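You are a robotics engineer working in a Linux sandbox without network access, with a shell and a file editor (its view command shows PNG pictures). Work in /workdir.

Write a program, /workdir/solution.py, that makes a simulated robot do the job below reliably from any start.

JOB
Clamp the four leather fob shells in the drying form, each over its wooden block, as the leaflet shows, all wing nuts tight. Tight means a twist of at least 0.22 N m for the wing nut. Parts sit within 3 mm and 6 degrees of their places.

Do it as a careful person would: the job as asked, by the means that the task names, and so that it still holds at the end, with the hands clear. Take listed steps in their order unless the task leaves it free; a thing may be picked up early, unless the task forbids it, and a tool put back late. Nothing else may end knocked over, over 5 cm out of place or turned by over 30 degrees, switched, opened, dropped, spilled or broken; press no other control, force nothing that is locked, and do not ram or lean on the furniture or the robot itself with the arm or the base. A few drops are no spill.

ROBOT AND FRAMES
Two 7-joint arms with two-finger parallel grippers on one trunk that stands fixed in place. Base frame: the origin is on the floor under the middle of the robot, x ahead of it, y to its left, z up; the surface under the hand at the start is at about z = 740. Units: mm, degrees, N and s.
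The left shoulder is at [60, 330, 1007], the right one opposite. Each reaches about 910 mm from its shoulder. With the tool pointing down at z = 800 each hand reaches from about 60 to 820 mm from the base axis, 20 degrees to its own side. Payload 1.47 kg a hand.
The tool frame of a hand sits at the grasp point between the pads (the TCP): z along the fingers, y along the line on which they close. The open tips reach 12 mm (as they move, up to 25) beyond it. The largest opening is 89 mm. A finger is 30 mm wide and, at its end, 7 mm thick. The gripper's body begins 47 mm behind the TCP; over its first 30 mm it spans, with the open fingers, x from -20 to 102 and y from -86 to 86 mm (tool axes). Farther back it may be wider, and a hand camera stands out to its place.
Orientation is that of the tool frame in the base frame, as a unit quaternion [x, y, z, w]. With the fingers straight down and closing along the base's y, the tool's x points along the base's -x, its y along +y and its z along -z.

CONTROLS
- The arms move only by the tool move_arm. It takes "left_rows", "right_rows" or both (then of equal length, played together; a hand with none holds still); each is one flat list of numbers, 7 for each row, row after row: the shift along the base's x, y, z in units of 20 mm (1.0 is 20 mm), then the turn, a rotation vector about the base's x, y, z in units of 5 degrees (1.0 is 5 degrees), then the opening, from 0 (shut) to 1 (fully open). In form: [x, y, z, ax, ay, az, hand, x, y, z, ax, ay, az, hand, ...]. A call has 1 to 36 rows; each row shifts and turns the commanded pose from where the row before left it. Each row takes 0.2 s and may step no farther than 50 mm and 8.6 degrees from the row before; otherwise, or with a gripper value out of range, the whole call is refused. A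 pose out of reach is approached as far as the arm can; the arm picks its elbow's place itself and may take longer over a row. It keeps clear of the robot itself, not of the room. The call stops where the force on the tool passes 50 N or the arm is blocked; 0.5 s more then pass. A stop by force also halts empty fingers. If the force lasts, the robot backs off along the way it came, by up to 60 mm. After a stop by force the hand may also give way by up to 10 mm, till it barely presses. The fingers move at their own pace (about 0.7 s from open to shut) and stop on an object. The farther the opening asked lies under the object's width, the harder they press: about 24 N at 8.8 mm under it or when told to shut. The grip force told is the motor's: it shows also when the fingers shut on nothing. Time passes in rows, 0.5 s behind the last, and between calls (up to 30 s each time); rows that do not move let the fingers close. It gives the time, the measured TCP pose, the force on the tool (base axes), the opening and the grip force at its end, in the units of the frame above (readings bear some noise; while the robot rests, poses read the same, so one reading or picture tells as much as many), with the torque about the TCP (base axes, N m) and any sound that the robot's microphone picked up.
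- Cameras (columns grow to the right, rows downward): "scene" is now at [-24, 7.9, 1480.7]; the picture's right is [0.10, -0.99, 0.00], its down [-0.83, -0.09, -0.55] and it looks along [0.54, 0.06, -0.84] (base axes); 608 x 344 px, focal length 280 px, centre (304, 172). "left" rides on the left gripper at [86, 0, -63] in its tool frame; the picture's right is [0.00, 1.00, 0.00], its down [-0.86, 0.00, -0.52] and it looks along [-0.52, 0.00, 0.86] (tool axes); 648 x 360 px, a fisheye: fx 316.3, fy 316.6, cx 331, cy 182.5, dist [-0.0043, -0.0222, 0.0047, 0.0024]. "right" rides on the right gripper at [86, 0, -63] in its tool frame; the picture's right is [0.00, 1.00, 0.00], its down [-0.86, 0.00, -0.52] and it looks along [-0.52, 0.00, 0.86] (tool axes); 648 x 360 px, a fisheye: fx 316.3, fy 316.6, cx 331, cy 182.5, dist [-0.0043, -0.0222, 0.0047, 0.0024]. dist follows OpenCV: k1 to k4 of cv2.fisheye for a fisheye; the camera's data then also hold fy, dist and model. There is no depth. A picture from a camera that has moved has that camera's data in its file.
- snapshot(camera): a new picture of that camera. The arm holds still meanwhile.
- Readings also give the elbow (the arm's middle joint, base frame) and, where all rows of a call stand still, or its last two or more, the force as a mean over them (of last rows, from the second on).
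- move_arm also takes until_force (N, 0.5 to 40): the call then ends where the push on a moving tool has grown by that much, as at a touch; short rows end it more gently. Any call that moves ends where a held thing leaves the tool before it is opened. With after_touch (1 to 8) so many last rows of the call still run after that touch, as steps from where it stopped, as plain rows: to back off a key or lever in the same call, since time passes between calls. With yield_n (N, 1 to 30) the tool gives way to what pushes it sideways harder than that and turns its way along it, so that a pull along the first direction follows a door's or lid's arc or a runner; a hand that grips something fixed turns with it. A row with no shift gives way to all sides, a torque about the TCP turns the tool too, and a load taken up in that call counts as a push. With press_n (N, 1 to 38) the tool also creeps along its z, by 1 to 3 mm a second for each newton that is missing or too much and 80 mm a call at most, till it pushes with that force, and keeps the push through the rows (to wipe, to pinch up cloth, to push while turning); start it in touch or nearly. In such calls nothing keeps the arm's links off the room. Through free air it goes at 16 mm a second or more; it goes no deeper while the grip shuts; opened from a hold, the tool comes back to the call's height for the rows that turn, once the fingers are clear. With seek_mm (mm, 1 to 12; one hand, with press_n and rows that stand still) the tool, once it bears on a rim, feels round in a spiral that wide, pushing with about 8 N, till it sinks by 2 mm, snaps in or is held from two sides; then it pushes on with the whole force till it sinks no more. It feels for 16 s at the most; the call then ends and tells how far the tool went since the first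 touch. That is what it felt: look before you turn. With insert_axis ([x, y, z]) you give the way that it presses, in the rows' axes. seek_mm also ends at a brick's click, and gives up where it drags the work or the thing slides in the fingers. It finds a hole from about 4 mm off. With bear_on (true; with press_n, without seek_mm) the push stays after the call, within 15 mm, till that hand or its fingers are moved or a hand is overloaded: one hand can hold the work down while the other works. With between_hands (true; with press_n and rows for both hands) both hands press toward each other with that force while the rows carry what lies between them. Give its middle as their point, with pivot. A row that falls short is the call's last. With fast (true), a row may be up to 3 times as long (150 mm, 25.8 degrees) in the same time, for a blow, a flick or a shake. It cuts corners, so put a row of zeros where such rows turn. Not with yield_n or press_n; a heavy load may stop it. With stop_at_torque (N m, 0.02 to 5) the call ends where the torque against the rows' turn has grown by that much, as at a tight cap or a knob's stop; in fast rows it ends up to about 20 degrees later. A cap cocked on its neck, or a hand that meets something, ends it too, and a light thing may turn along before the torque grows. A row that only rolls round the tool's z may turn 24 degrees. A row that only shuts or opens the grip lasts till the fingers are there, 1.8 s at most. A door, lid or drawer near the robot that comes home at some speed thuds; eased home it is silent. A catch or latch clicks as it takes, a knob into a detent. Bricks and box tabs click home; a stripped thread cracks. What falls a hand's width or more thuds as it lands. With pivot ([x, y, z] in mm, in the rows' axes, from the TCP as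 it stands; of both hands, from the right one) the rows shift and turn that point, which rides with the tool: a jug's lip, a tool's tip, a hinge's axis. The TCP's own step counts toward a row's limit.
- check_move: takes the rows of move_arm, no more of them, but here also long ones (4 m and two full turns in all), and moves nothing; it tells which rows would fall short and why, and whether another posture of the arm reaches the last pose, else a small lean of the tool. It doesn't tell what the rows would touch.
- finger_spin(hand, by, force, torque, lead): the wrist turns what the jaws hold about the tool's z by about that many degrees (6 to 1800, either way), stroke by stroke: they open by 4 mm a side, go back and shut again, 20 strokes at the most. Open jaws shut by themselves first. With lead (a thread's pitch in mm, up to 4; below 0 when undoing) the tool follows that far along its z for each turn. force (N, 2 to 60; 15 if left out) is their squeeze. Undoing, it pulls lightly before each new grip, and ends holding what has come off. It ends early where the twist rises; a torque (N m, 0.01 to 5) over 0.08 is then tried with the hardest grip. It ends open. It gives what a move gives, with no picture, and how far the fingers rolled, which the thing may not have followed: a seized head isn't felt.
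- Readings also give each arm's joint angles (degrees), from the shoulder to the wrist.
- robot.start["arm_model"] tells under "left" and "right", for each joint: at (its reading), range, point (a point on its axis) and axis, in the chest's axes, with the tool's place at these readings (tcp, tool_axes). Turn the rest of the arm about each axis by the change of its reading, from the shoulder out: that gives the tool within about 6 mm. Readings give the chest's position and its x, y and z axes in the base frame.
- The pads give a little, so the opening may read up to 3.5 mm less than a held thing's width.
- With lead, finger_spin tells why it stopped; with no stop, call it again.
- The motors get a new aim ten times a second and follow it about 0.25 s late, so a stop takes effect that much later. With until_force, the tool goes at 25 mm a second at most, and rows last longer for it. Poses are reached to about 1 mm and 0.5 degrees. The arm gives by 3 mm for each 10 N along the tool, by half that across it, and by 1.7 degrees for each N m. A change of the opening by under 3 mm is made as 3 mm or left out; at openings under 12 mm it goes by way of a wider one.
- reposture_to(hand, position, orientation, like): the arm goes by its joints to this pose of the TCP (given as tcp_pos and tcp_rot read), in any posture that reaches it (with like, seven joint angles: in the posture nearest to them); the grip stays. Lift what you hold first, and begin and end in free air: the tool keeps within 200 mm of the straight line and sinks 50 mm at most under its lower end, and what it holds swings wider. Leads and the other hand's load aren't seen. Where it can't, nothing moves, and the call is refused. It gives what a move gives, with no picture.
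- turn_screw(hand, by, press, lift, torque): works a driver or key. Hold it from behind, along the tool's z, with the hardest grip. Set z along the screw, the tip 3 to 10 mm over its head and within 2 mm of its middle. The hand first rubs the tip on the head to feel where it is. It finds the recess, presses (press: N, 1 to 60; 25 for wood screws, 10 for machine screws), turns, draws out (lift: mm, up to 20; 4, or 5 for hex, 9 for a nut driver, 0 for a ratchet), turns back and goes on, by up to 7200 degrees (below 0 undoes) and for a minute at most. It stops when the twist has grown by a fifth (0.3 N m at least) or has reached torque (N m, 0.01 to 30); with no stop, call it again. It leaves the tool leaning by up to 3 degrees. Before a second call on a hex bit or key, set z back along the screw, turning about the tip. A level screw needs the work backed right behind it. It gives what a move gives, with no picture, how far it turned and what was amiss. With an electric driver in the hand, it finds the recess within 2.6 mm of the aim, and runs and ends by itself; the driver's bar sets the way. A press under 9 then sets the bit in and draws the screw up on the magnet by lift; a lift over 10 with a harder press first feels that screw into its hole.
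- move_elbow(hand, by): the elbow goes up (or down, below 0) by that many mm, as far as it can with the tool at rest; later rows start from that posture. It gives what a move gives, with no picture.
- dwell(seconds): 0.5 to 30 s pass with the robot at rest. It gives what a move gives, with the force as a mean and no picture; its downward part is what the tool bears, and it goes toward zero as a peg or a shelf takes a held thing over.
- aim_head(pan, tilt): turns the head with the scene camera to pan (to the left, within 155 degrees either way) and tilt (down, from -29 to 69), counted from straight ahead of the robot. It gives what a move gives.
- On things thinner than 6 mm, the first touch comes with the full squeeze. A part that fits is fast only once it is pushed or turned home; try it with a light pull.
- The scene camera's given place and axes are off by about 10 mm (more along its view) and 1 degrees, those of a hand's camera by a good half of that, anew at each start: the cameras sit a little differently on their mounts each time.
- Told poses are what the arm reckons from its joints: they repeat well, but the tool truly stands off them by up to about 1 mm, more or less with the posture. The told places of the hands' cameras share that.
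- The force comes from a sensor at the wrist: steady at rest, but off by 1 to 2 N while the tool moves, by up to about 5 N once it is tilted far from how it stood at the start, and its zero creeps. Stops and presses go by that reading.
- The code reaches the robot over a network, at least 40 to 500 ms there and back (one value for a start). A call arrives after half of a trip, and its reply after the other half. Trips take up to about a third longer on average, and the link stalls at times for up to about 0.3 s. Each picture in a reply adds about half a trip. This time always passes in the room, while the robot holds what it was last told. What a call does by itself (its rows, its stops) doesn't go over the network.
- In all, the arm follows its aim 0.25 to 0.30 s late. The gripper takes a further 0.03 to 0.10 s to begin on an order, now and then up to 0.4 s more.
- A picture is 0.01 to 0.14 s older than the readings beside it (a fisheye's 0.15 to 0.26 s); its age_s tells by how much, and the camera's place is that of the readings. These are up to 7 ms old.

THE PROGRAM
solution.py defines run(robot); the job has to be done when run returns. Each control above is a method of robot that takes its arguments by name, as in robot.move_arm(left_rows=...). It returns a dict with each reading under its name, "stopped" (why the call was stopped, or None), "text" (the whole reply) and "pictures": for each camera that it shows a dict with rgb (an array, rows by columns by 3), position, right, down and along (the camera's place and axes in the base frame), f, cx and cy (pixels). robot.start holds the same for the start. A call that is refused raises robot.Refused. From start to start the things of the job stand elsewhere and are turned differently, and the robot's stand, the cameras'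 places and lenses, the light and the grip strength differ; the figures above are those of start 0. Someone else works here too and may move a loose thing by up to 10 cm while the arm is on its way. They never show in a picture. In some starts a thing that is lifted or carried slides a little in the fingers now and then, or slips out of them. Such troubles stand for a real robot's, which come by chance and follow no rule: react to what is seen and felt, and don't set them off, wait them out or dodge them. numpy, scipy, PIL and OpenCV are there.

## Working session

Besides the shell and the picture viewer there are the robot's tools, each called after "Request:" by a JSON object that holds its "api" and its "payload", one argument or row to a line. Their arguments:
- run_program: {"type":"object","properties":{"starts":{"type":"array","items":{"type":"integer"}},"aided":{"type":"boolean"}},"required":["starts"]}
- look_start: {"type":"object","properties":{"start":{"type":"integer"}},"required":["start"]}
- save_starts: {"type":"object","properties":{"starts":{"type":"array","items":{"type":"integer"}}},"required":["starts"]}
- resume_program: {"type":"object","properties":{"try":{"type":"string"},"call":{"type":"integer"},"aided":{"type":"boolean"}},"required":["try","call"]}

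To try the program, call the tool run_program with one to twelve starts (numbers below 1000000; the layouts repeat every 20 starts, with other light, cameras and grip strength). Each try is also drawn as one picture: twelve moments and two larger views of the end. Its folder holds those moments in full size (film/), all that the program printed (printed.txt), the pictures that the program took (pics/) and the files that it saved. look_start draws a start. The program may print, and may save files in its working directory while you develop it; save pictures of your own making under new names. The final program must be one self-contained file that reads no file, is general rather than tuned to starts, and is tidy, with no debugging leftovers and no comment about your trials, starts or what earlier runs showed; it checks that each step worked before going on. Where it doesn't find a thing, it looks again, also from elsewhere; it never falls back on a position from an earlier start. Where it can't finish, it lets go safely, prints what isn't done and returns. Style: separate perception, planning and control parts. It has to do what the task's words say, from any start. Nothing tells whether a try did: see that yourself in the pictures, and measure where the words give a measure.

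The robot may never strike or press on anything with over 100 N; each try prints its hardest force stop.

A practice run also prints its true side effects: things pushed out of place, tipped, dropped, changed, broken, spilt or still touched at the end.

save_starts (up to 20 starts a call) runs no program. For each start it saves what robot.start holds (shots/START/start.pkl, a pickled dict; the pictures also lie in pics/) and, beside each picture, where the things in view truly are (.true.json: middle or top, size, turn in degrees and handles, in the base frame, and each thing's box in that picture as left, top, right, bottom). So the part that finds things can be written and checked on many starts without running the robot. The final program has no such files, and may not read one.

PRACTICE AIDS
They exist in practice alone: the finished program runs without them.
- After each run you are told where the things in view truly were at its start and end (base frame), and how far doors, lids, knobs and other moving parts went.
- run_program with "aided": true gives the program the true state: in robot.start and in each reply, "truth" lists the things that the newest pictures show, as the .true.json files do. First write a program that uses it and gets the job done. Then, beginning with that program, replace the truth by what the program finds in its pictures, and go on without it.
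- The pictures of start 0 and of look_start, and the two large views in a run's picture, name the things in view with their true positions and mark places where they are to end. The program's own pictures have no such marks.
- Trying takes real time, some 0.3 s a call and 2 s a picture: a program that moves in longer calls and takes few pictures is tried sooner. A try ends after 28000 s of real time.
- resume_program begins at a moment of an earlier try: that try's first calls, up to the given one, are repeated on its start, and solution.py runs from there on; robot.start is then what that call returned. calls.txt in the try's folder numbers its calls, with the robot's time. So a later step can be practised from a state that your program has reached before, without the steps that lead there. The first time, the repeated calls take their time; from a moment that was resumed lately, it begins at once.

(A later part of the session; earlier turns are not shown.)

```bash
cd /workdir && ls && wc -l src/*.py && cat mk.sh && cat src/f_job.py
```

```text
__pycache__
build.py
core_dev.py
dev.py
e1.py
e2.py
e3.py
ed.py
explore_lib.py
final_028.py
kin_test.py
lg.sh
lib.py
mk.sh
mont.py
par0.pkl
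pics
runs
shots
solution.py
src
src_old
src_v1
src_v10
src_v10b
src_v11
src_v2
src_v3
src_v4
src_v5
src_v6
src_v7
src_v8
src_v9
start0
t1.py
t10.py
t11.py
t12.py
t13.py
t14.py
t15.py
t16.py
t17.py
t18.py
t19.py
t2.py
t20.py
t21.py
t22.py
t23.py
t24.py
t25.py
t3.py
t30.py
t31.py
t32.py
t33.py
t34.py
t35.py
t4.py
t40.py
t5.py
t50.py
t51.py
t52.py
t53.py
t54.py
t55.py
t56.py
t57.py
t58.py
t59.py
t6.py
t60.py
t61.py
t62.pk
t62.py
t63.py
t64.py
t65.py
t66.py
t67.py
t68.py
t7.py
t70.py
t71.py
t72.py
t8.py
t80.py
t81.py
t81_024.pk
t82.py
t83.py
t84.py
t85.py
t86.py
t87.py
t88.py
t89.py
t89_0.log
t89_0.pk
t89_1.log
t89_1.pk
t9.py
t90.py
t91.py
t92.py
t93.py
t94.py
t95.py
t96.py
t97.py
v
x
   106 src/a_geometry.py
   272 src/b_shapes.py
   568 src/c_perception.py
   543 src/d_planning.py
   143 src/e_control.py
   694 src/f_job.py
  2326 total
#!/bin/bash
# ./mk.sh            -> final program;  ./mk.sh x/hook.py ... -> with development parts
cd /workdir; cat src/[a-f]_*.py "$@" > solution.py; python3 -m py_compile solution.py && wc -l solution.py


# ======================================================================================
# The job
# ======================================================================================

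SNUG, TIGHT = 0.12, 0.37  # N m. Each nut is taken well past the 0.22 asked for, as its neighbours relieve it.
NUT_STIFFNESS, GRIP_STIFFNESS = 0.011, 0.06  # N m gained in a degree while a seated nut turns, and while it stands.
SLACK = 0.8  # Left under each wing nut until all four are on, since one alone would lever the frame up.
THREADED = STUD_HEIGHT - LEAD_IN - 2.5  # A wing nut lower than this cannot come off its stud.
TOUCH_GAP = 24.0  # Of the fingers, when their tips feel for a height.
ATTEMPTS = 36


class Workplace:
    """Moves the arms about the table, and keeps what is known of it up to date."""

    def __init__(self, robot):
        self.robot, self.world, self.head = robot, World(), Optics()
        self.arms = {side: Arm(robot, side) for side in SIDES}
        self.arm = None  # The arm that is out over the table. The other one is parked.
        self.doubts = []  # Points at which a sighting came to nothing.

    def use(self, side):
        if self.arm and self.arm.side != side:
            self.park()
        self.arm = self.arms[side]
        return self.arm

    def move(self, goal, within):
        arm = self.arm
        arm.follow(route(arm.side, arm.pose, goal, arm.carried, Relief(self.world)), within)

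    def park(self):
        """Take the arm out of the way. It swings by its joints, which keeps its elbow off a wall beside the table."""
        arm, goal = self.arm, self.world.parking[self.arm.side]
        if rows_between(arm.pose, goal) > 1:
            retry(lambda: self.move(clear_of_table(arm.side, arm.pose, self.world), 15), 3)
            try:
                arm.reposture(goal)
            except Setback:
                self.move(goal, 15)

    def travel(self, goal, within=3.0):
        try:
            self.move(goal, within)
        except Shortfall:
            self.park()
            self.move(goal, within)

    def effort(self, side, tool):
        """The cost of getting a hand to this pose."""
        if side == self.arm.side:
            return abs(twist_of(side, tool) - twist_of(side, self.arm.pose)) / 90
        return np.inf if self.arm.hold else 4.0

    def look_at(self, target, distance, lean, facing=None, sides=tuple(SIDES)):
        """A view of the target from the hand that gets there most easily."""
        relief, options = Relief(self.world), []
        for side in sides:
            wanted = facing_of(self.arms[side].pose) if facing is None else facing
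            cost, tool = viewpoint(side, relief, target, distance, wanted, lean) or (np.inf, None)
            options.append((cost + self.effort(side, tool) if tool is not None else cost, side, tool))
        if not cheapest(options):
            raise Setback("no hand can look there")
        _, side, tool = cheapest(options)
        arm = self.use(side)
        arm.opening = arm.opening if arm.hold else FULL_GAP
        self.travel(tool, within=15)
        return arm.look()

    def set_up(self):
        world = self.world
        corners = table_corners(View(self.robot.start["pictures"]["scene"], self.head), world.grid, world.table)
        if corners is not None:
            world.fence_in(corners)
        self.stow()
        self.overlook()
        self.stow()
        for side in ("right", "left"):
            self.use(side)
            retry(self.calibrate, 3)
            retry(self.locate_form, 3)
            for aside in (150, 300, 450):
                self.survey(carry(world.base, (-SIDES[side] * aside, -60, 0)), SMALL_PARTS, any_side=False)

    def stow(self):
        """Choose where the hands wait, as far as the walls are known, and bring both there."""
        for side, arm in self.arms.items():
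            self.world.parking[side] = parking(side, Relief(self.world))
            arm.reposture(self.world.parking[side])

    def overlook(self):
        """Find the table, the frame, the base and the leaflet with the head's camera."""
        world = self.world
        for pan, tilt_down in ((0, 52), (15, 45), (-15, 45), (0, 62), (0, 38)):
            self.robot.aim_head(pan=pan, tilt=tilt_down)
            view = View(self.robot.snapshot(camera="scene")["pictures"]["scene"], self.head)
            middle = (500, 0, world.table)
            frame = find_large(FRAME, view, middle, 450)
            base = frame and find_large(BASE, view, middle, 450, [(FRAME, frame.pose)])
            leaflet = base and find_large(LEAFLET, view, base.pose[:3, 3] + (250, 0, -BASE_THICKNESS), 350,
                                          [(FRAME, frame.pose), (BASE, base.pose)], (-40, 41), (25, 25, 3, 0.1, 1, 6))
            if leaflet:
                world.loose = [frame]
                world.leaflet = level_pose(*leaflet.pose[:2, 3], world.table, azimuth(leaflet.pose[:3, 0]))
                world.base = BASE.twin_nearest(base.pose, level_pose(0, 0, 0, -90))
                world.fence_in(table_corners(view, world.grid, world.table))
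                world.map_ground(view)
                return
        raise Impasse("the drying form, its frame and the leaflet were not all found")

    def calibrate(self):
        """Learn how the hand's camera sits from four views of the frame, and the frame's height from a touch."""
        arm, world = self.arm, self.world
        arm.optics.correction = np.eye(4)
        frame = next(part for part in world.loose if part.shape is FRAME)
        views, seen = [], []
        for twist, lean, along in ((-100, 10, 0), (-30, -5, 70), (40, 25, -70), (110, 5, 0)):
            target = carry(frame.pose, (along, 0, FRAME_THICKNESS))
            views.append(self.look_at(target, 215, lean, bearing(arm.side, target) + twist, [arm.side]))
            found = find_large(FRAME, views[-1], (*frame.pose[:2, 3], world.table), 130, spread=(20, 20, 5, 1, 1, 6))
            if found is None:
                raise Setback("the frame was not seen")
            seen.append(found.pose)
            frame.pose = level_pose(*found.pose[:2, 3], world.table, azimuth(found.pose[:3, 0]))
        frame.pose = calibrate(views, seen, frame.pose, 3.0).pose
        world.table = self.touch(frame.pose) - FRAME_THICKNESS
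        result = calibrate(views, [frame.pose] * 4, shifted(frame.pose, Z * (world.table - frame.pose[2, 3])), 0.02)
        if result.quality < 0.6:
            raise Setback("the views of the frame do not agree")
        frame.pose = result.pose

    def touch(self, frame):
        """The height of the frame's top, felt with the fingertips at its nearer end."""
        arm = self.arm
        spot = min(carry(frame, [(x, 0, FRAME_THICKNESS) for x in (-101, 101)]),
                   key=lambda point: abs(norm((point - SHOULDER[arm.side])[:2]) - 450))
        tool = hand_pose(spot + Z * fingertip(TOUCH_GAP), bearing(arm.side, spot) + 60)
        arm.opening = TOUCH_GAP
        self.travel(shifted(tool, 14 * Z))
        if not arm.feel(shifted(tool, -8 * Z), 4, pace=1.5):
            raise Setback("the frame was not felt")
        arm.bear_down(4)
        height = arm.pose[2, 3] - fingertip(arm.gap)
        arm.rise(20)
        return height

    def held_covers(self):
        hold = self.arm.hold
        return [(hold.shape, self.arm.pose @ hold.grip)] if hold else []

    def stud_covers(self, shape):
        """A washer is the one part of which the studs hide much."""
        return [(FITTINGS, self.world.base)] if shape is WASHER else []

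    def track_form(self, view, span=0):
        """Bring the form's pose up to date from a close view, or from a full one if it may have moved by a span.

        Tells whether it was seen.
        """
        world, framed = self.world, self.world.framed
        shape, local = (FRAME, world.fitted[FRAME_PLACE]) if framed else (BASE, np.eye(4))
        covers = self.held_covers() + [(s, T) for s, T in world.fitted_things() if not framed or s in (WASHER, NUT)]
        guess = shifted(world.base, Z * (world.table + BASE_THICKNESS - world.base[2, 3])) @ local
        seen = fit(shape, guess, [view], (3, 3, 0.3, 0.01, 0.01, 1.5), covers=covers)
        if seen.quality < 0.7 and span:
            foot = (*guess[:2, 3], shape.bottom(guess))
            found = find_large(shape, view, foot, span, self.held_covers(), spread=(20, 20, 0.3, 0.01, 0.01, 6))
            seen = found and fit(shape, shape.twin_nearest(found.pose, guess), [view], (3, 3, 0.3, 0.01, 0.01, 1.5),
                                 covers=self.held_covers())
        if seen and seen.quality >= 0.5:
            world.base = (seen.pose if span else tempered(seen, guess, view, covers)) @ inverse(local)
            return True
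        return False

    def locate_form(self):
        """Look down on the whole form and at the leaflet behind it."""
        world = self.world
        for distance in (260, 340):
            view = self.look_at(world.base[:3, 3], distance, 15, sides=[self.arm.side])
            if self.track_form(view, span=140):
                world.leaflet = refit_leaflet(world.leaflet, view, self.held_covers() + [(BASE, world.base)])
                if not self.arm.hold:
                    world.map_ground(view)
                return view
        raise Setback("the form was not seen")

    def survey(self, target, shapes, any_side=True, distance=320):
        """Look for loose parts round the target, on the table and on the form."""
        world = self.world
        outward = np.copysign(90, target[1] - world.base[1, 3])
        try:
            view = self.look_at((*target[:2], world.table), distance, 18, facing=outward)
        except Setback:
            return
        fitted = [(shape, T) for shape, T in world.fitted_things() if shape in shapes]
        covers = fitted + [(shape, T) for shape, T in world.things() if shape in (BASE, FRAME, LEAFLET)]
        world.note(spot(shapes, view, (*target[:2], world.table + BOARD_HEIGHT / 2), 0.75 * distance, covers, any_side))
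        if any_side and norm(target[:2] - world.base[:2, 3]) < 200:
            covers = fitted + [(FITTINGS, world.base), (LEAFLET, world.leaflet)]
            found = spot(shapes, view, world.form_top, 140, covers, on_table=False)
            world.note([part for part in found if world.over_form(part.centre)])
        world.map_ground(view)

    def find(self, place, near):
        """A loose part for the place. The table is looked over, from `near` outward, until enough of them are known."""
        world, shape = self.world, place.shape
        wanted = len(world.open_places(shape))
        targets = [carry(world.base, (x, y, 0)) for x in range(-500, 501, 200) for y in (-200, 0, 200)]
        for target in sorted(targets + [world.base[:3, 3]], key=lambda point: norm((point - near)[:2])):
            if sum(part.shape is shape and self.credence(part) > 0.57 for part in world.loose) >= wanted:
                break
            self.survey(target, [shape])
        parts = [part for part in world.loose if part.shape is shape]
        if not parts:
            raise Impasse(f"no {shape.name} was found")

        def remoteness(part):
            way = -500 if apart(part.pose, world.base @ place.pose) < 10 else apart(part.pose, world.base)
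            return way + 3000 * max(0.7 - self.credence(part), 0) + 50 * self.doubts_about(part)

        return min(parts, key=remoteness)

    def doubts_about(self, part):
        return sum(norm((point - part.centre)[:2]) < 20 for point in self.doubts)

    def credence(self, part):
        return part.merit - 0.06 * self.doubts_about(part)


def retry(step, attempts):
    for left in reversed(range(attempts)):
        try:
            return step()
        except Setback:
            if not left:
                raise


class Job(Workplace):
    """The steps of the leaflet, each one checked."""

    def __init__(self, robot):
        super().__init__(robot)
        self.tried = []  # For each drag and each failed grasp, where the part lay and the tool's pose.
        self.tight = set()

    def do(self):
        self.set_up()
        retry(self.draw_base_near, 3)
        for step in ("blocks", "shells", "frame", "washers"):
            self.complete(STEPS[step])
        for place in NUT_PLACES:
            self.install(place)
        self.tighten()

    def complete(self, places):
        """Fill the places, and look them over."""
        for _ in range(3):
            for place in places:
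                self.install(place)
            view = retry(self.locate_form, 3)
            if all([self.confirm(place, view) for place in places]):
                return
        raise Impasse(f"one {places[0].shape.name} does not stay in its place")

    def draw_base_near(self):
        """Where a stud is out of reach, take the base by two pins and slide it toward the robot."""
        world, distance = self.world, plan_pull(self.world)
        if distance < 10:
            return
        pins = [carry(SEATS[k][1], (x, 0, 0)) for k, x in ((0, -PIN_OFFSET["oval"]), (3, PIN_OFFSET["square"]))]
        span = norm(pins[0] - pins[1]) + 2 * PIN_RADIUS
        self.locate_form()
        tool = world.base @ hand_pose(np.mean(pins, axis=0) + Z * (3 + fingertip(span)), 90)
        arm = self.use(min(SIDES, key=lambda side: Relief(world).cost(side, tool) + self.effort(side, tool)))
        arm.opening = span + 9
        try:
            self.travel(shifted(tool, 14 * Z))
            arm.feel(tool, 5)
            arm.grip(span)
            arm.feel(shifted(arm.pose, -X * distance), 35)
        finally:
            world.base = shifted(world.base, (arm.pose - tool)[:3, 3] * (1, 1, 0))
            self.let_go()
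        self.locate_form()
< truncated lines 414-497 >
... part or overlap(other, seen or part) or faint_neighbour:
                world.forget(other)
        world.note([seen] if seen else [])
        if seen not in world.loose or seen.shape is not part.shape:
            self.doubts.append(part.centre)
            self.survey(part.centre, [part.shape], distance=260)
            return None
        for view in views:
            world.map_ground(view)
        return seen if norm((seen.centre - part.centre)[:2]) < 25 else None

    def take(self, part, grasp):
        arm, tool, hold = self.use(grasp.side), grasp.tool, grasp.hold
        self.tried.append((part.centre, tool))
        arm.opening = grasp.opening
        self.travel(run_up(tool, grasp.opening, Relief(self.world)))
        if arm.feel(tool, 5):
            if norm(difference(tool, arm.pose)[:3]) > MOST_HELD_UP:
                raise Setback("something is under the fingers")
            arm.rise(0.5 + max(fingertip(hold.width) - fingertip(arm.gap), 0))
        shortfall = carry(inverse(arm.pose), tool[:3, 3]) * (1, 0, 1)
        arm.grip(hold.width)
        self.tried.pop()
        self.world.vacate(part)
        arm.hold = Hold(part.shape, shifted(hold.grip, shortfall), arm.gap, part.pose)
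        arm.rise(25)

    def drag(self, part, drag):
        arm, world = self.use(drag.side), self.world
        self.tried.append((part.centre, drag.tool))
        arm.opening = 0
        self.travel(run_up(drag.tool, 0, Relief(world)))
        touched = arm.feel(drag.tool, 3) or arm.feel(shifted(drag.tool, -20 * Z), 3)
        if touched and arm.pose[2, 3] < drag.tool[2, 3] + 6:
            arm.wipe(drag.shift, 4)
            world.vacate(part)
            world.note([part.moved(drag.shift)])
        arm.rise(30)

    def check_hold(self):
        """See how the part now sits between the fingers."""
        arm = self.arm
        view = arm.look()
        seen = fit_held(arm.hold.shape, arm.hold.grip, view)
        if seen.quality < 0.4:
            raise Setback(f"the {seen.shape.name} does not sit well in the fingers")
        arm.hold.grip = seen.pose
        return view

    def put_down(self, place):
        """Set the held part aside."""
        arm, world = self.arm, self.world
        shape = arm.hold.shape
        goal = plan_put_down(arm.side, arm.pose, arm.hold, place, Relief(world))
        if goal is None:
            raise Setback(f"there is no room to put the {shape.name} down")
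        self.travel(shifted(goal, 14 * Z))
        arm.feel(shifted(goal, -3 * Z), 3)
        landing = settled(shape, arm.pose @ arm.hold.grip, world.table)
        self.let_go()
        world.note([Sighting(shape, landing, 1.0, 1.0, 1.0)])

    def let_go(self):
        arm = self.arm
        arm.open(min(max(arm.gap + 11, arm.opening), FULL_GAP))
        arm.rise(45)

    def insert(self, place):
        arm, world = self.arm, self.world
        for tries_left in (2, 1, 0):
            local, home = self.line_up(place)
            grip = arm.hold.grip
            if self.lower(place, home):
                break
            arm.rise(place.entry + 10)
            if not tries_left or angle_between(grip[:3, 2], arm.hold.grip[:3, 2]) > 12:
                raise Setback(f"the {place.shape.name} does not go into its place")
            self.locate_form()
        self.let_go()
        world.fitted[place] = local
        view = arm.look()
        self.track_form(view)
        if not self.confirm(place, view):
            self.locate_form()

    def line_up(self, place):
        """Bring the held part just over its place. Gives that place in the base's frame and in the robot's."""
        arm, world = self.arm, self.world
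        for _ in range(5):
            placing = plan_placing(arm.side, arm.hold, place, Relief(world), self.effort)
            if placing is None:
                raise Setback(f"the {place.shape.name} cannot be fitted as it is held")
            local = placing[1]
            offset = stand_off(place, arm.hold.tool_for(world.base @ local))
            self.travel(arm.hold.tool_for(shifted(world.base @ local, offset)))
            view = self.check_hold()
            if not self.track_form(view):
                self.locate_form()
                continue
            home = world.base @ local
            if place.shape is WASHER and self.has_washer(home, view):
                world.fitted[place] = local
                raise Setback("the stud has its washer already")
            if place.on_stud:
                home = shifted(home, find_stud(home, world.base[2, 3], view, self.held_covers()))
            miss = difference(shifted(home, offset), arm.pose @ arm.hold.grip)
            if norm(miss[:3]) < 6 and norm(miss[3:]) < 6:
                self.travel(arm.hold.tool_for(shifted(home, Z * (place.entry + 5))), within=0.7)
                return local, home
        raise Setback(f"the {place.shape.name} could not be lined up")

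    def has_washer(self, home, view):
        covers = self.held_covers() + self.stud_covers(WASHER)
        seen = fit_in_place(WASHER, home, view, covers)
        return seen.merit > 0.6 and norm(seen.pose[:3, 3] - home[:3, 3]) < 3 and looks_right(seen, view, covers)

    def lower(self, place, home):
        """Let the held part down along its guide, feeling for the way in. Tells whether it went in."""
        arm, grip = self.arm, self.arm.hold.grip

        def height():
            return max((arm.pose @ held)[2, 3] for held in (grip, arm.hold.grip)) - home[2, 3]

        for _ in range(3):
            arm.feel(shifted(arm.pose, -Z * (height() + 2)), 2.5)
            touched_at = height()
            if touched_at > 1.5:
                arm.bear_down(4 if place.shape is WASHER else 6)
            if height() > place.entry - 2:
                arm.bear_down(6, seek_mm=3)
            if height() < 3 or height() > touched_at - 2:
                break
        self.check_hold()
        falls_home_from = place.entry - WASHER_THICKNESS if place.shape is WASHER else min(place.entry / 2, 6) + 0.3
        return height() < falls_home_from and apart(arm.pose @ arm.hold.grip, home) < 8

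    def home_of(self, seen, place):
        """The pose in the base's frame that the part has if it sits in the place, or None.

        A part that is near its place and has sunk to its height is held there by its pins, block or studs.
        """
        local = inverse(self.world.base) @ seen.pose
        lowest = WASHER_TOP if place.shape is NUT else place.pose[2, 3]
        home = place.shape.twin_nearest(place.pose, local)
        turned = 0 if place.on_stud else angle_between(local[:3, 0], home[:3, 0])
        sunk = lowest - 4 < local[2, 3] < home[2, 3] + 2.5 and tilt(local) < (15 if place.shape is WASHER else 5.5)
        if sunk and apart(local, home) < 4 and turned < 5.5:
            return local if place.shape is NUT else home
        return None

    def confirm(self, place, view):
        """Check a fitted part in a view. One that is amiss counts as loose again."""
        world = self.world
        seen = fit_in_place(place.shape, world.base @ world.fitted.pop(place), view, self.stud_covers(place.shape))
        home = self.home_of(seen, place) if seen.merit > 0.45 else None
        if home is None:
            seen.quality = seen.detail = 1.0
            world.note([seen])
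        else:
            world.fitted[place] = home
        return home is not None

    def recover(self, place):
        """Empty the hand, and see where the form and the part have got to."""
        at_form = apart(self.arm.pose, self.world.base) < 200
        part_known = self.empty_hand(place) or place in self.world.fitted
        where = self.arm.pose[:3, 3]
        if at_form:
            with contextlib.suppress(Setback):
                self.locate_form()
        if not part_known:
            self.survey(where, [place.shape], distance=260)

    def empty_hand(self, place):
        """Set what is held aside, or else on what is under the hand. Tells whether a part was set aside."""
        arm = self.arm
        for _ in range(2):
            with contextlib.suppress(Setback):
                if arm.hold:
                    arm.rise(25)
                    self.put_down(place)
                    return True
        with contextlib.suppress(Setback):
            if arm.hold:
                arm.feel(shifted(arm.pose, Z * (self.world.table - arm.pose[2, 3])), 3)
        with contextlib.suppress(Setback):
            self.let_go()
        return False

    def tighten(self):
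        """Tighten the wing nuts crosswise, round after round, until none of them gives any more."""
        for place in NUT_PLACES:
            self.persist(self.screw, place)
        for _ in range(8):
            if max([self.persist(self.wring, place) for place in NUT_PLACES]) < 18:
                return
        raise Impasse("the wing nuts keep giving")

    def persist(self, step, place):
        for _ in range(4):
            try:
                return step(place)
            except Setback as setback:
                print(f"Trying again, as {setback}.")
                self.recover(place)
        raise Impasse("a wing nut could not be tightened")

    @contextlib.contextmanager
    def fingers_round_nut(self, place, grip):
        """Lower the open fingers round a wing nut, and lift them afterwards. Gives the facing at which turns end."""
        plan = plan_strokes(place, Relief(self.world), self.effort)
        if plan is None:
            raise Impasse("a stud is out of reach")
        _, side, last = plan
        arm, tool = self.use(side), self.nut_grasp(place, grip, last)
        arm.opening = WING_SPAN + 14
        self.travel(shifted(tool, 14 * Z))
        try:
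            if arm.feel(tool, 5):
                raise Setback("something is under the fingers")
            yield last
        finally:
            self.let_go()

    def nut_grasp(self, place, grip, last):
        """The hand on the wings, with up to half a turn to go till it faces `last`."""
        nut = self.world.base @ self.world.fitted[place]
        facing = last + 15 + (azimuth(nut[:3, 0]) + grip.facing - last - 15) % 180
        return turning_pose(np.r_[nut[:2, 3], self.world.base[2, 3]], facing, grip)

    def grip_nut(self, place, grip, last):
        """Close the fingers on the wings. Gives the angle that the hand has left to turn."""
        arm, tool = self.arm, self.nut_grasp(place, grip, last)
        arm.roll(twist_of(arm.side, tool) - twist_of(arm.side, arm.pose))
        arm.follow([tool])
        arm.grip(grip.width)
        return (facing_of(arm.pose) - last - 10) % 360 + 10

    def screw(self, place, down_to=None):
        """Turn a wing nut by its wings' tips, half a turn at a time, until it is snug or down to that height."""
        world, snug = self.world, False
        with self.fingers_round_nut(place, BY_TIPS) as last:
            for stroke in range(18):
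                if stroke % 3 == 0 or snug:
                    self.sight_nut(place)
                height = world.fitted[place][2, 3]
                to_go = (height - down_to) / THREAD_PITCH * 360 if down_to else 360
                if to_go < 40 or (snug and height < WASHER_TOP + 2.5):
                    return
                angle = min(self.grip_nut(place, BY_TIPS, last), to_go)
                start = facing_of(self.arm.pose)
                snug = self.arm.roll(-angle, FASTEST_ROLL if down_to else 9, THREAD_PITCH * angle / 360,
                                     stop_at_torque=SNUG)
                turned = (start - facing_of(self.arm.pose) + 10) % 360 - 10
                world.fitted[place] = world.fitted[place] @ level_pose(0, 0, -THREAD_PITCH * turned / 360, -turned)
                self.arm.open(WING_SPAN + 14)
            raise Setback("a wing nut does not run down its thread")

    def wring(self, place):
        """Turn a wing nut by its wings' flats, in small steps, until it withstands the full twist. Gives the angle."""
        world, turned = self.world, 0.0
        self.tight.discard(place)
        with self.fingers_round_nut(place, BY_FLATS) as last:
            arm = self.arm
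            if not self.track_form(arm.look()):
                raise Setback("the form is not where it was")
            idle_torque = arm.torque[2]
            while turned < 500:
                left = self.grip_nut(place, BY_FLATS, last)
                twist, stiffness = arm.torque[2] - idle_torque, GRIP_STIFFNESS
                while left > 0:
                    step, before = float(np.clip((TIGHT - twist) / stiffness, 2, 20)), twist
                    twist = arm.strain(-step) - idle_torque
                    left, turned = left - step, turned + step
                    stiffness = max((twist - before) / step, NUT_STIFFNESS)
                    yaw = facing_of(arm.pose) + twist / GRIP_STIFFNESS - azimuth(world.base[:3, 0])
                    world.fitted[place] = level_pose(*world.fitted[place][:3, 3], yaw)
                    if twist >= TIGHT:
                        self.tight.add(place)
                        return turned
                arm.open(WING_SPAN + 14)
            raise Setback("a wing nut does not get tight")

    def sight_nut(self, place):
        """See how far the nut between the open fingers has come."""
        world, view = self.world, self.arm.look()
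        if not self.track_form(view):
            raise Setback("the form is not where it was")
        guess = world.base @ world.fitted[place]
        seen = fit_on_stud(guess, view)
        local = inverse(world.base) @ seen.pose
        if seen.quality > 0.5 and apart(local, place.pose) < 4:
            world.fitted[place] = level_pose(*local[:3, 3], azimuth(local[:3, 0]))
        elif world.fitted[place][2, 3] > THREADED:
            del world.fitted[place]
            world.note([Sighting(NUT, guess, 1.0, 1.0, 1.0)])
            raise Setback("a wing nut is not seen on its stud")

    def withdraw(self):
        """Take the hands clear, and say what is not done."""
        if self.arm and self.arm.hold:
            self.empty_hand(next(place for place in PLACES if place.shape is self.arm.hold.shape))
        try:
            if self.arm:
                self.park()
        except Setback as trouble:
            print(f"The hands may not be clear, as {trouble}.")
        for name, places in STEPS.items():
            missing = sum(place not in self.world.fitted for place in places)
            if missing:
                print(f"Not done: {missing} of {len(places)} {name} not fitted.")
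        if len(self.tight) < len(STUDS):
            print(f"Not done: {len(STUDS) - len(self.tight)} of {len(STUDS)} wing nuts not tightened.")


def run(robot):
    job = Job(robot)
    try:
        job.do()
        print("The shells are clamped and all wing nuts are tight.")
    except (Setback, Impasse) as trouble:
        print(f"Stopping, as {trouble}.")
    finally:
        job.withdraw()
```

```bash
cd /workdir && sed -n 278,385p src/f_job.py
```

```text
        arm.opening = span + 9
        try:
            self.travel(shifted(tool, 14 * Z))
            arm.feel(tool, 5)
            arm.grip(span)
            arm.feel(shifted(arm.pose, -X * distance), 35)
        finally:
            world.base = shifted(world.base, (arm.pose - tool)[:3, 3] * (1, 1, 0))
            self.let_go()
        self.locate_form()

    def install(self, place):
        """Get a part into the place, trying anew after each setback."""
        world, near = self.world, self.world.base[:3, 3]
        for _ in range(ATTEMPTS):
            try:
                if place not in world.fitted:
                    self.fetch(self.find(place, near), place)
                if place in world.fitted:
                    if place.shape is NUT and world.fitted[place][2, 3] > WASHER_TOP + 3 * SLACK:
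                        self.screw(place, WASHER_TOP + SLACK)
                    return
            except Setback as setback:
                print(f"Trying again, as {setback}.")
                near = self.arm.pose[:3, 3]
                self.recover(place)
        raise Impasse(f"one {place.shape.name} could not be fitted")

    def fetch(self, part, place):
        """Take the part and fit it, or set it down so that it can be taken better."""
        part = self.examine(part, place)
        if part is None:
            return
        for other in self.world.open_places(part.shape):
            home = self.home_of(part, other)
            if home is not None:
                self.world.forget(part)
                self.world.fitted[other] = home
                return
        way = self.choose_way(part, place)
        if isinstance(way, Drag):
            self.drag(part, way)
            return
        self.take(part, way)
        if way.detours:
            self.put_down(place)
        else:
            self.insert(place)

    def choose_way(self, part, place):
        """A grasp for the part, or a drag first where it lies awkwardly."""
        relief = Relief(self.world, without=part)
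        failed = [tool for where, tool in self.tried if norm((where - part.centre)[:2]) < 14]

        def bias(side, tool):
            return self.effort(side, tool) + 25 * sum(rows_between(tool, T) <= 1 for T in failed)

        way = plan_grasp(part, place, relief, bias)
        cramped = np.inf if way is None or len(failed) >= 3 else way.cramped + 10 * len(failed)
        if cramped > 25:
            drag = plan_drag(part, place, relief, bias)
            way = drag if drag and drag.cramped < cramped - 12 else way
        if way is None:
            self.give_up_on(part)
        return way

    def give_up_on(self, part):
        """Drop a sighting that no hand can get at. If it was a true one, a fresh look may do better."""
        self.world.forget(part)
        self.doubts.append(part.centre)
        raise Setback(f"the {part.shape.name} is out of reach")

    def examine(self, part, place):
        """See the part from two close viewpoints. Gives it as it truly lies, or None if it is not just there."""
        world, way = self.world, self.choose_way(part, place)
        arm, relief = self.use(way.side), Relief(world)
        facing = facing_of(way.tool) + 70 * self.doubts_about(part)
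        hovers = (viewpoint(arm.side, relief, part.centre, distance + 0.8 * part.shape.radius, facing)
                  for distance in (140, 170, 200))
        hover = next(filter(None, hovers), None)
        if hover is None:
            self.give_up_on(part)
        arm.opening, views = FULL_GAP, []
        for tool in (side_step(arm.side, relief, hover[1]), hover[1]):
            self.travel(tool, within=15)
            views.append(arm.look())
        if world.over_form(part.centre) and not self.track_form(views[-1]):
            self.locate_form()
        form = [(BASE_PLATE, world.base)] + [thing for thing in world.fitted_things() if thing[0] is FRAME]
        covers = covers_above(form, part.centre[2] + 3) + self.stud_covers(part.shape)
        seen = identify(part, views, covers, world.has_room_for)
        for other in world.loose:
            faint_neighbour = other.merit < 0.6 and apart(other.pose, part.pose) < 45
            if other is part or overlap(other, seen or part) or faint_neighbour:
                world.forget(other)
        world.note([seen] if seen else [])
        if seen not in world.loose or seen.shape is not part.shape:
            self.doubts.append(part.centre)
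            self.survey(part.centre, [part.shape], distance=260)
            return None
        for view in views:
            world.map_ground(view)
        return seen if norm((seen.centre - part.centre)[:2]) < 25 else None

    def take(self, part, grasp):
        arm, tool, hold = self.use(grasp.side), grasp.tool, grasp.hold
        self.tried.append((part.centre, tool))
        arm.opening = grasp.opening
```

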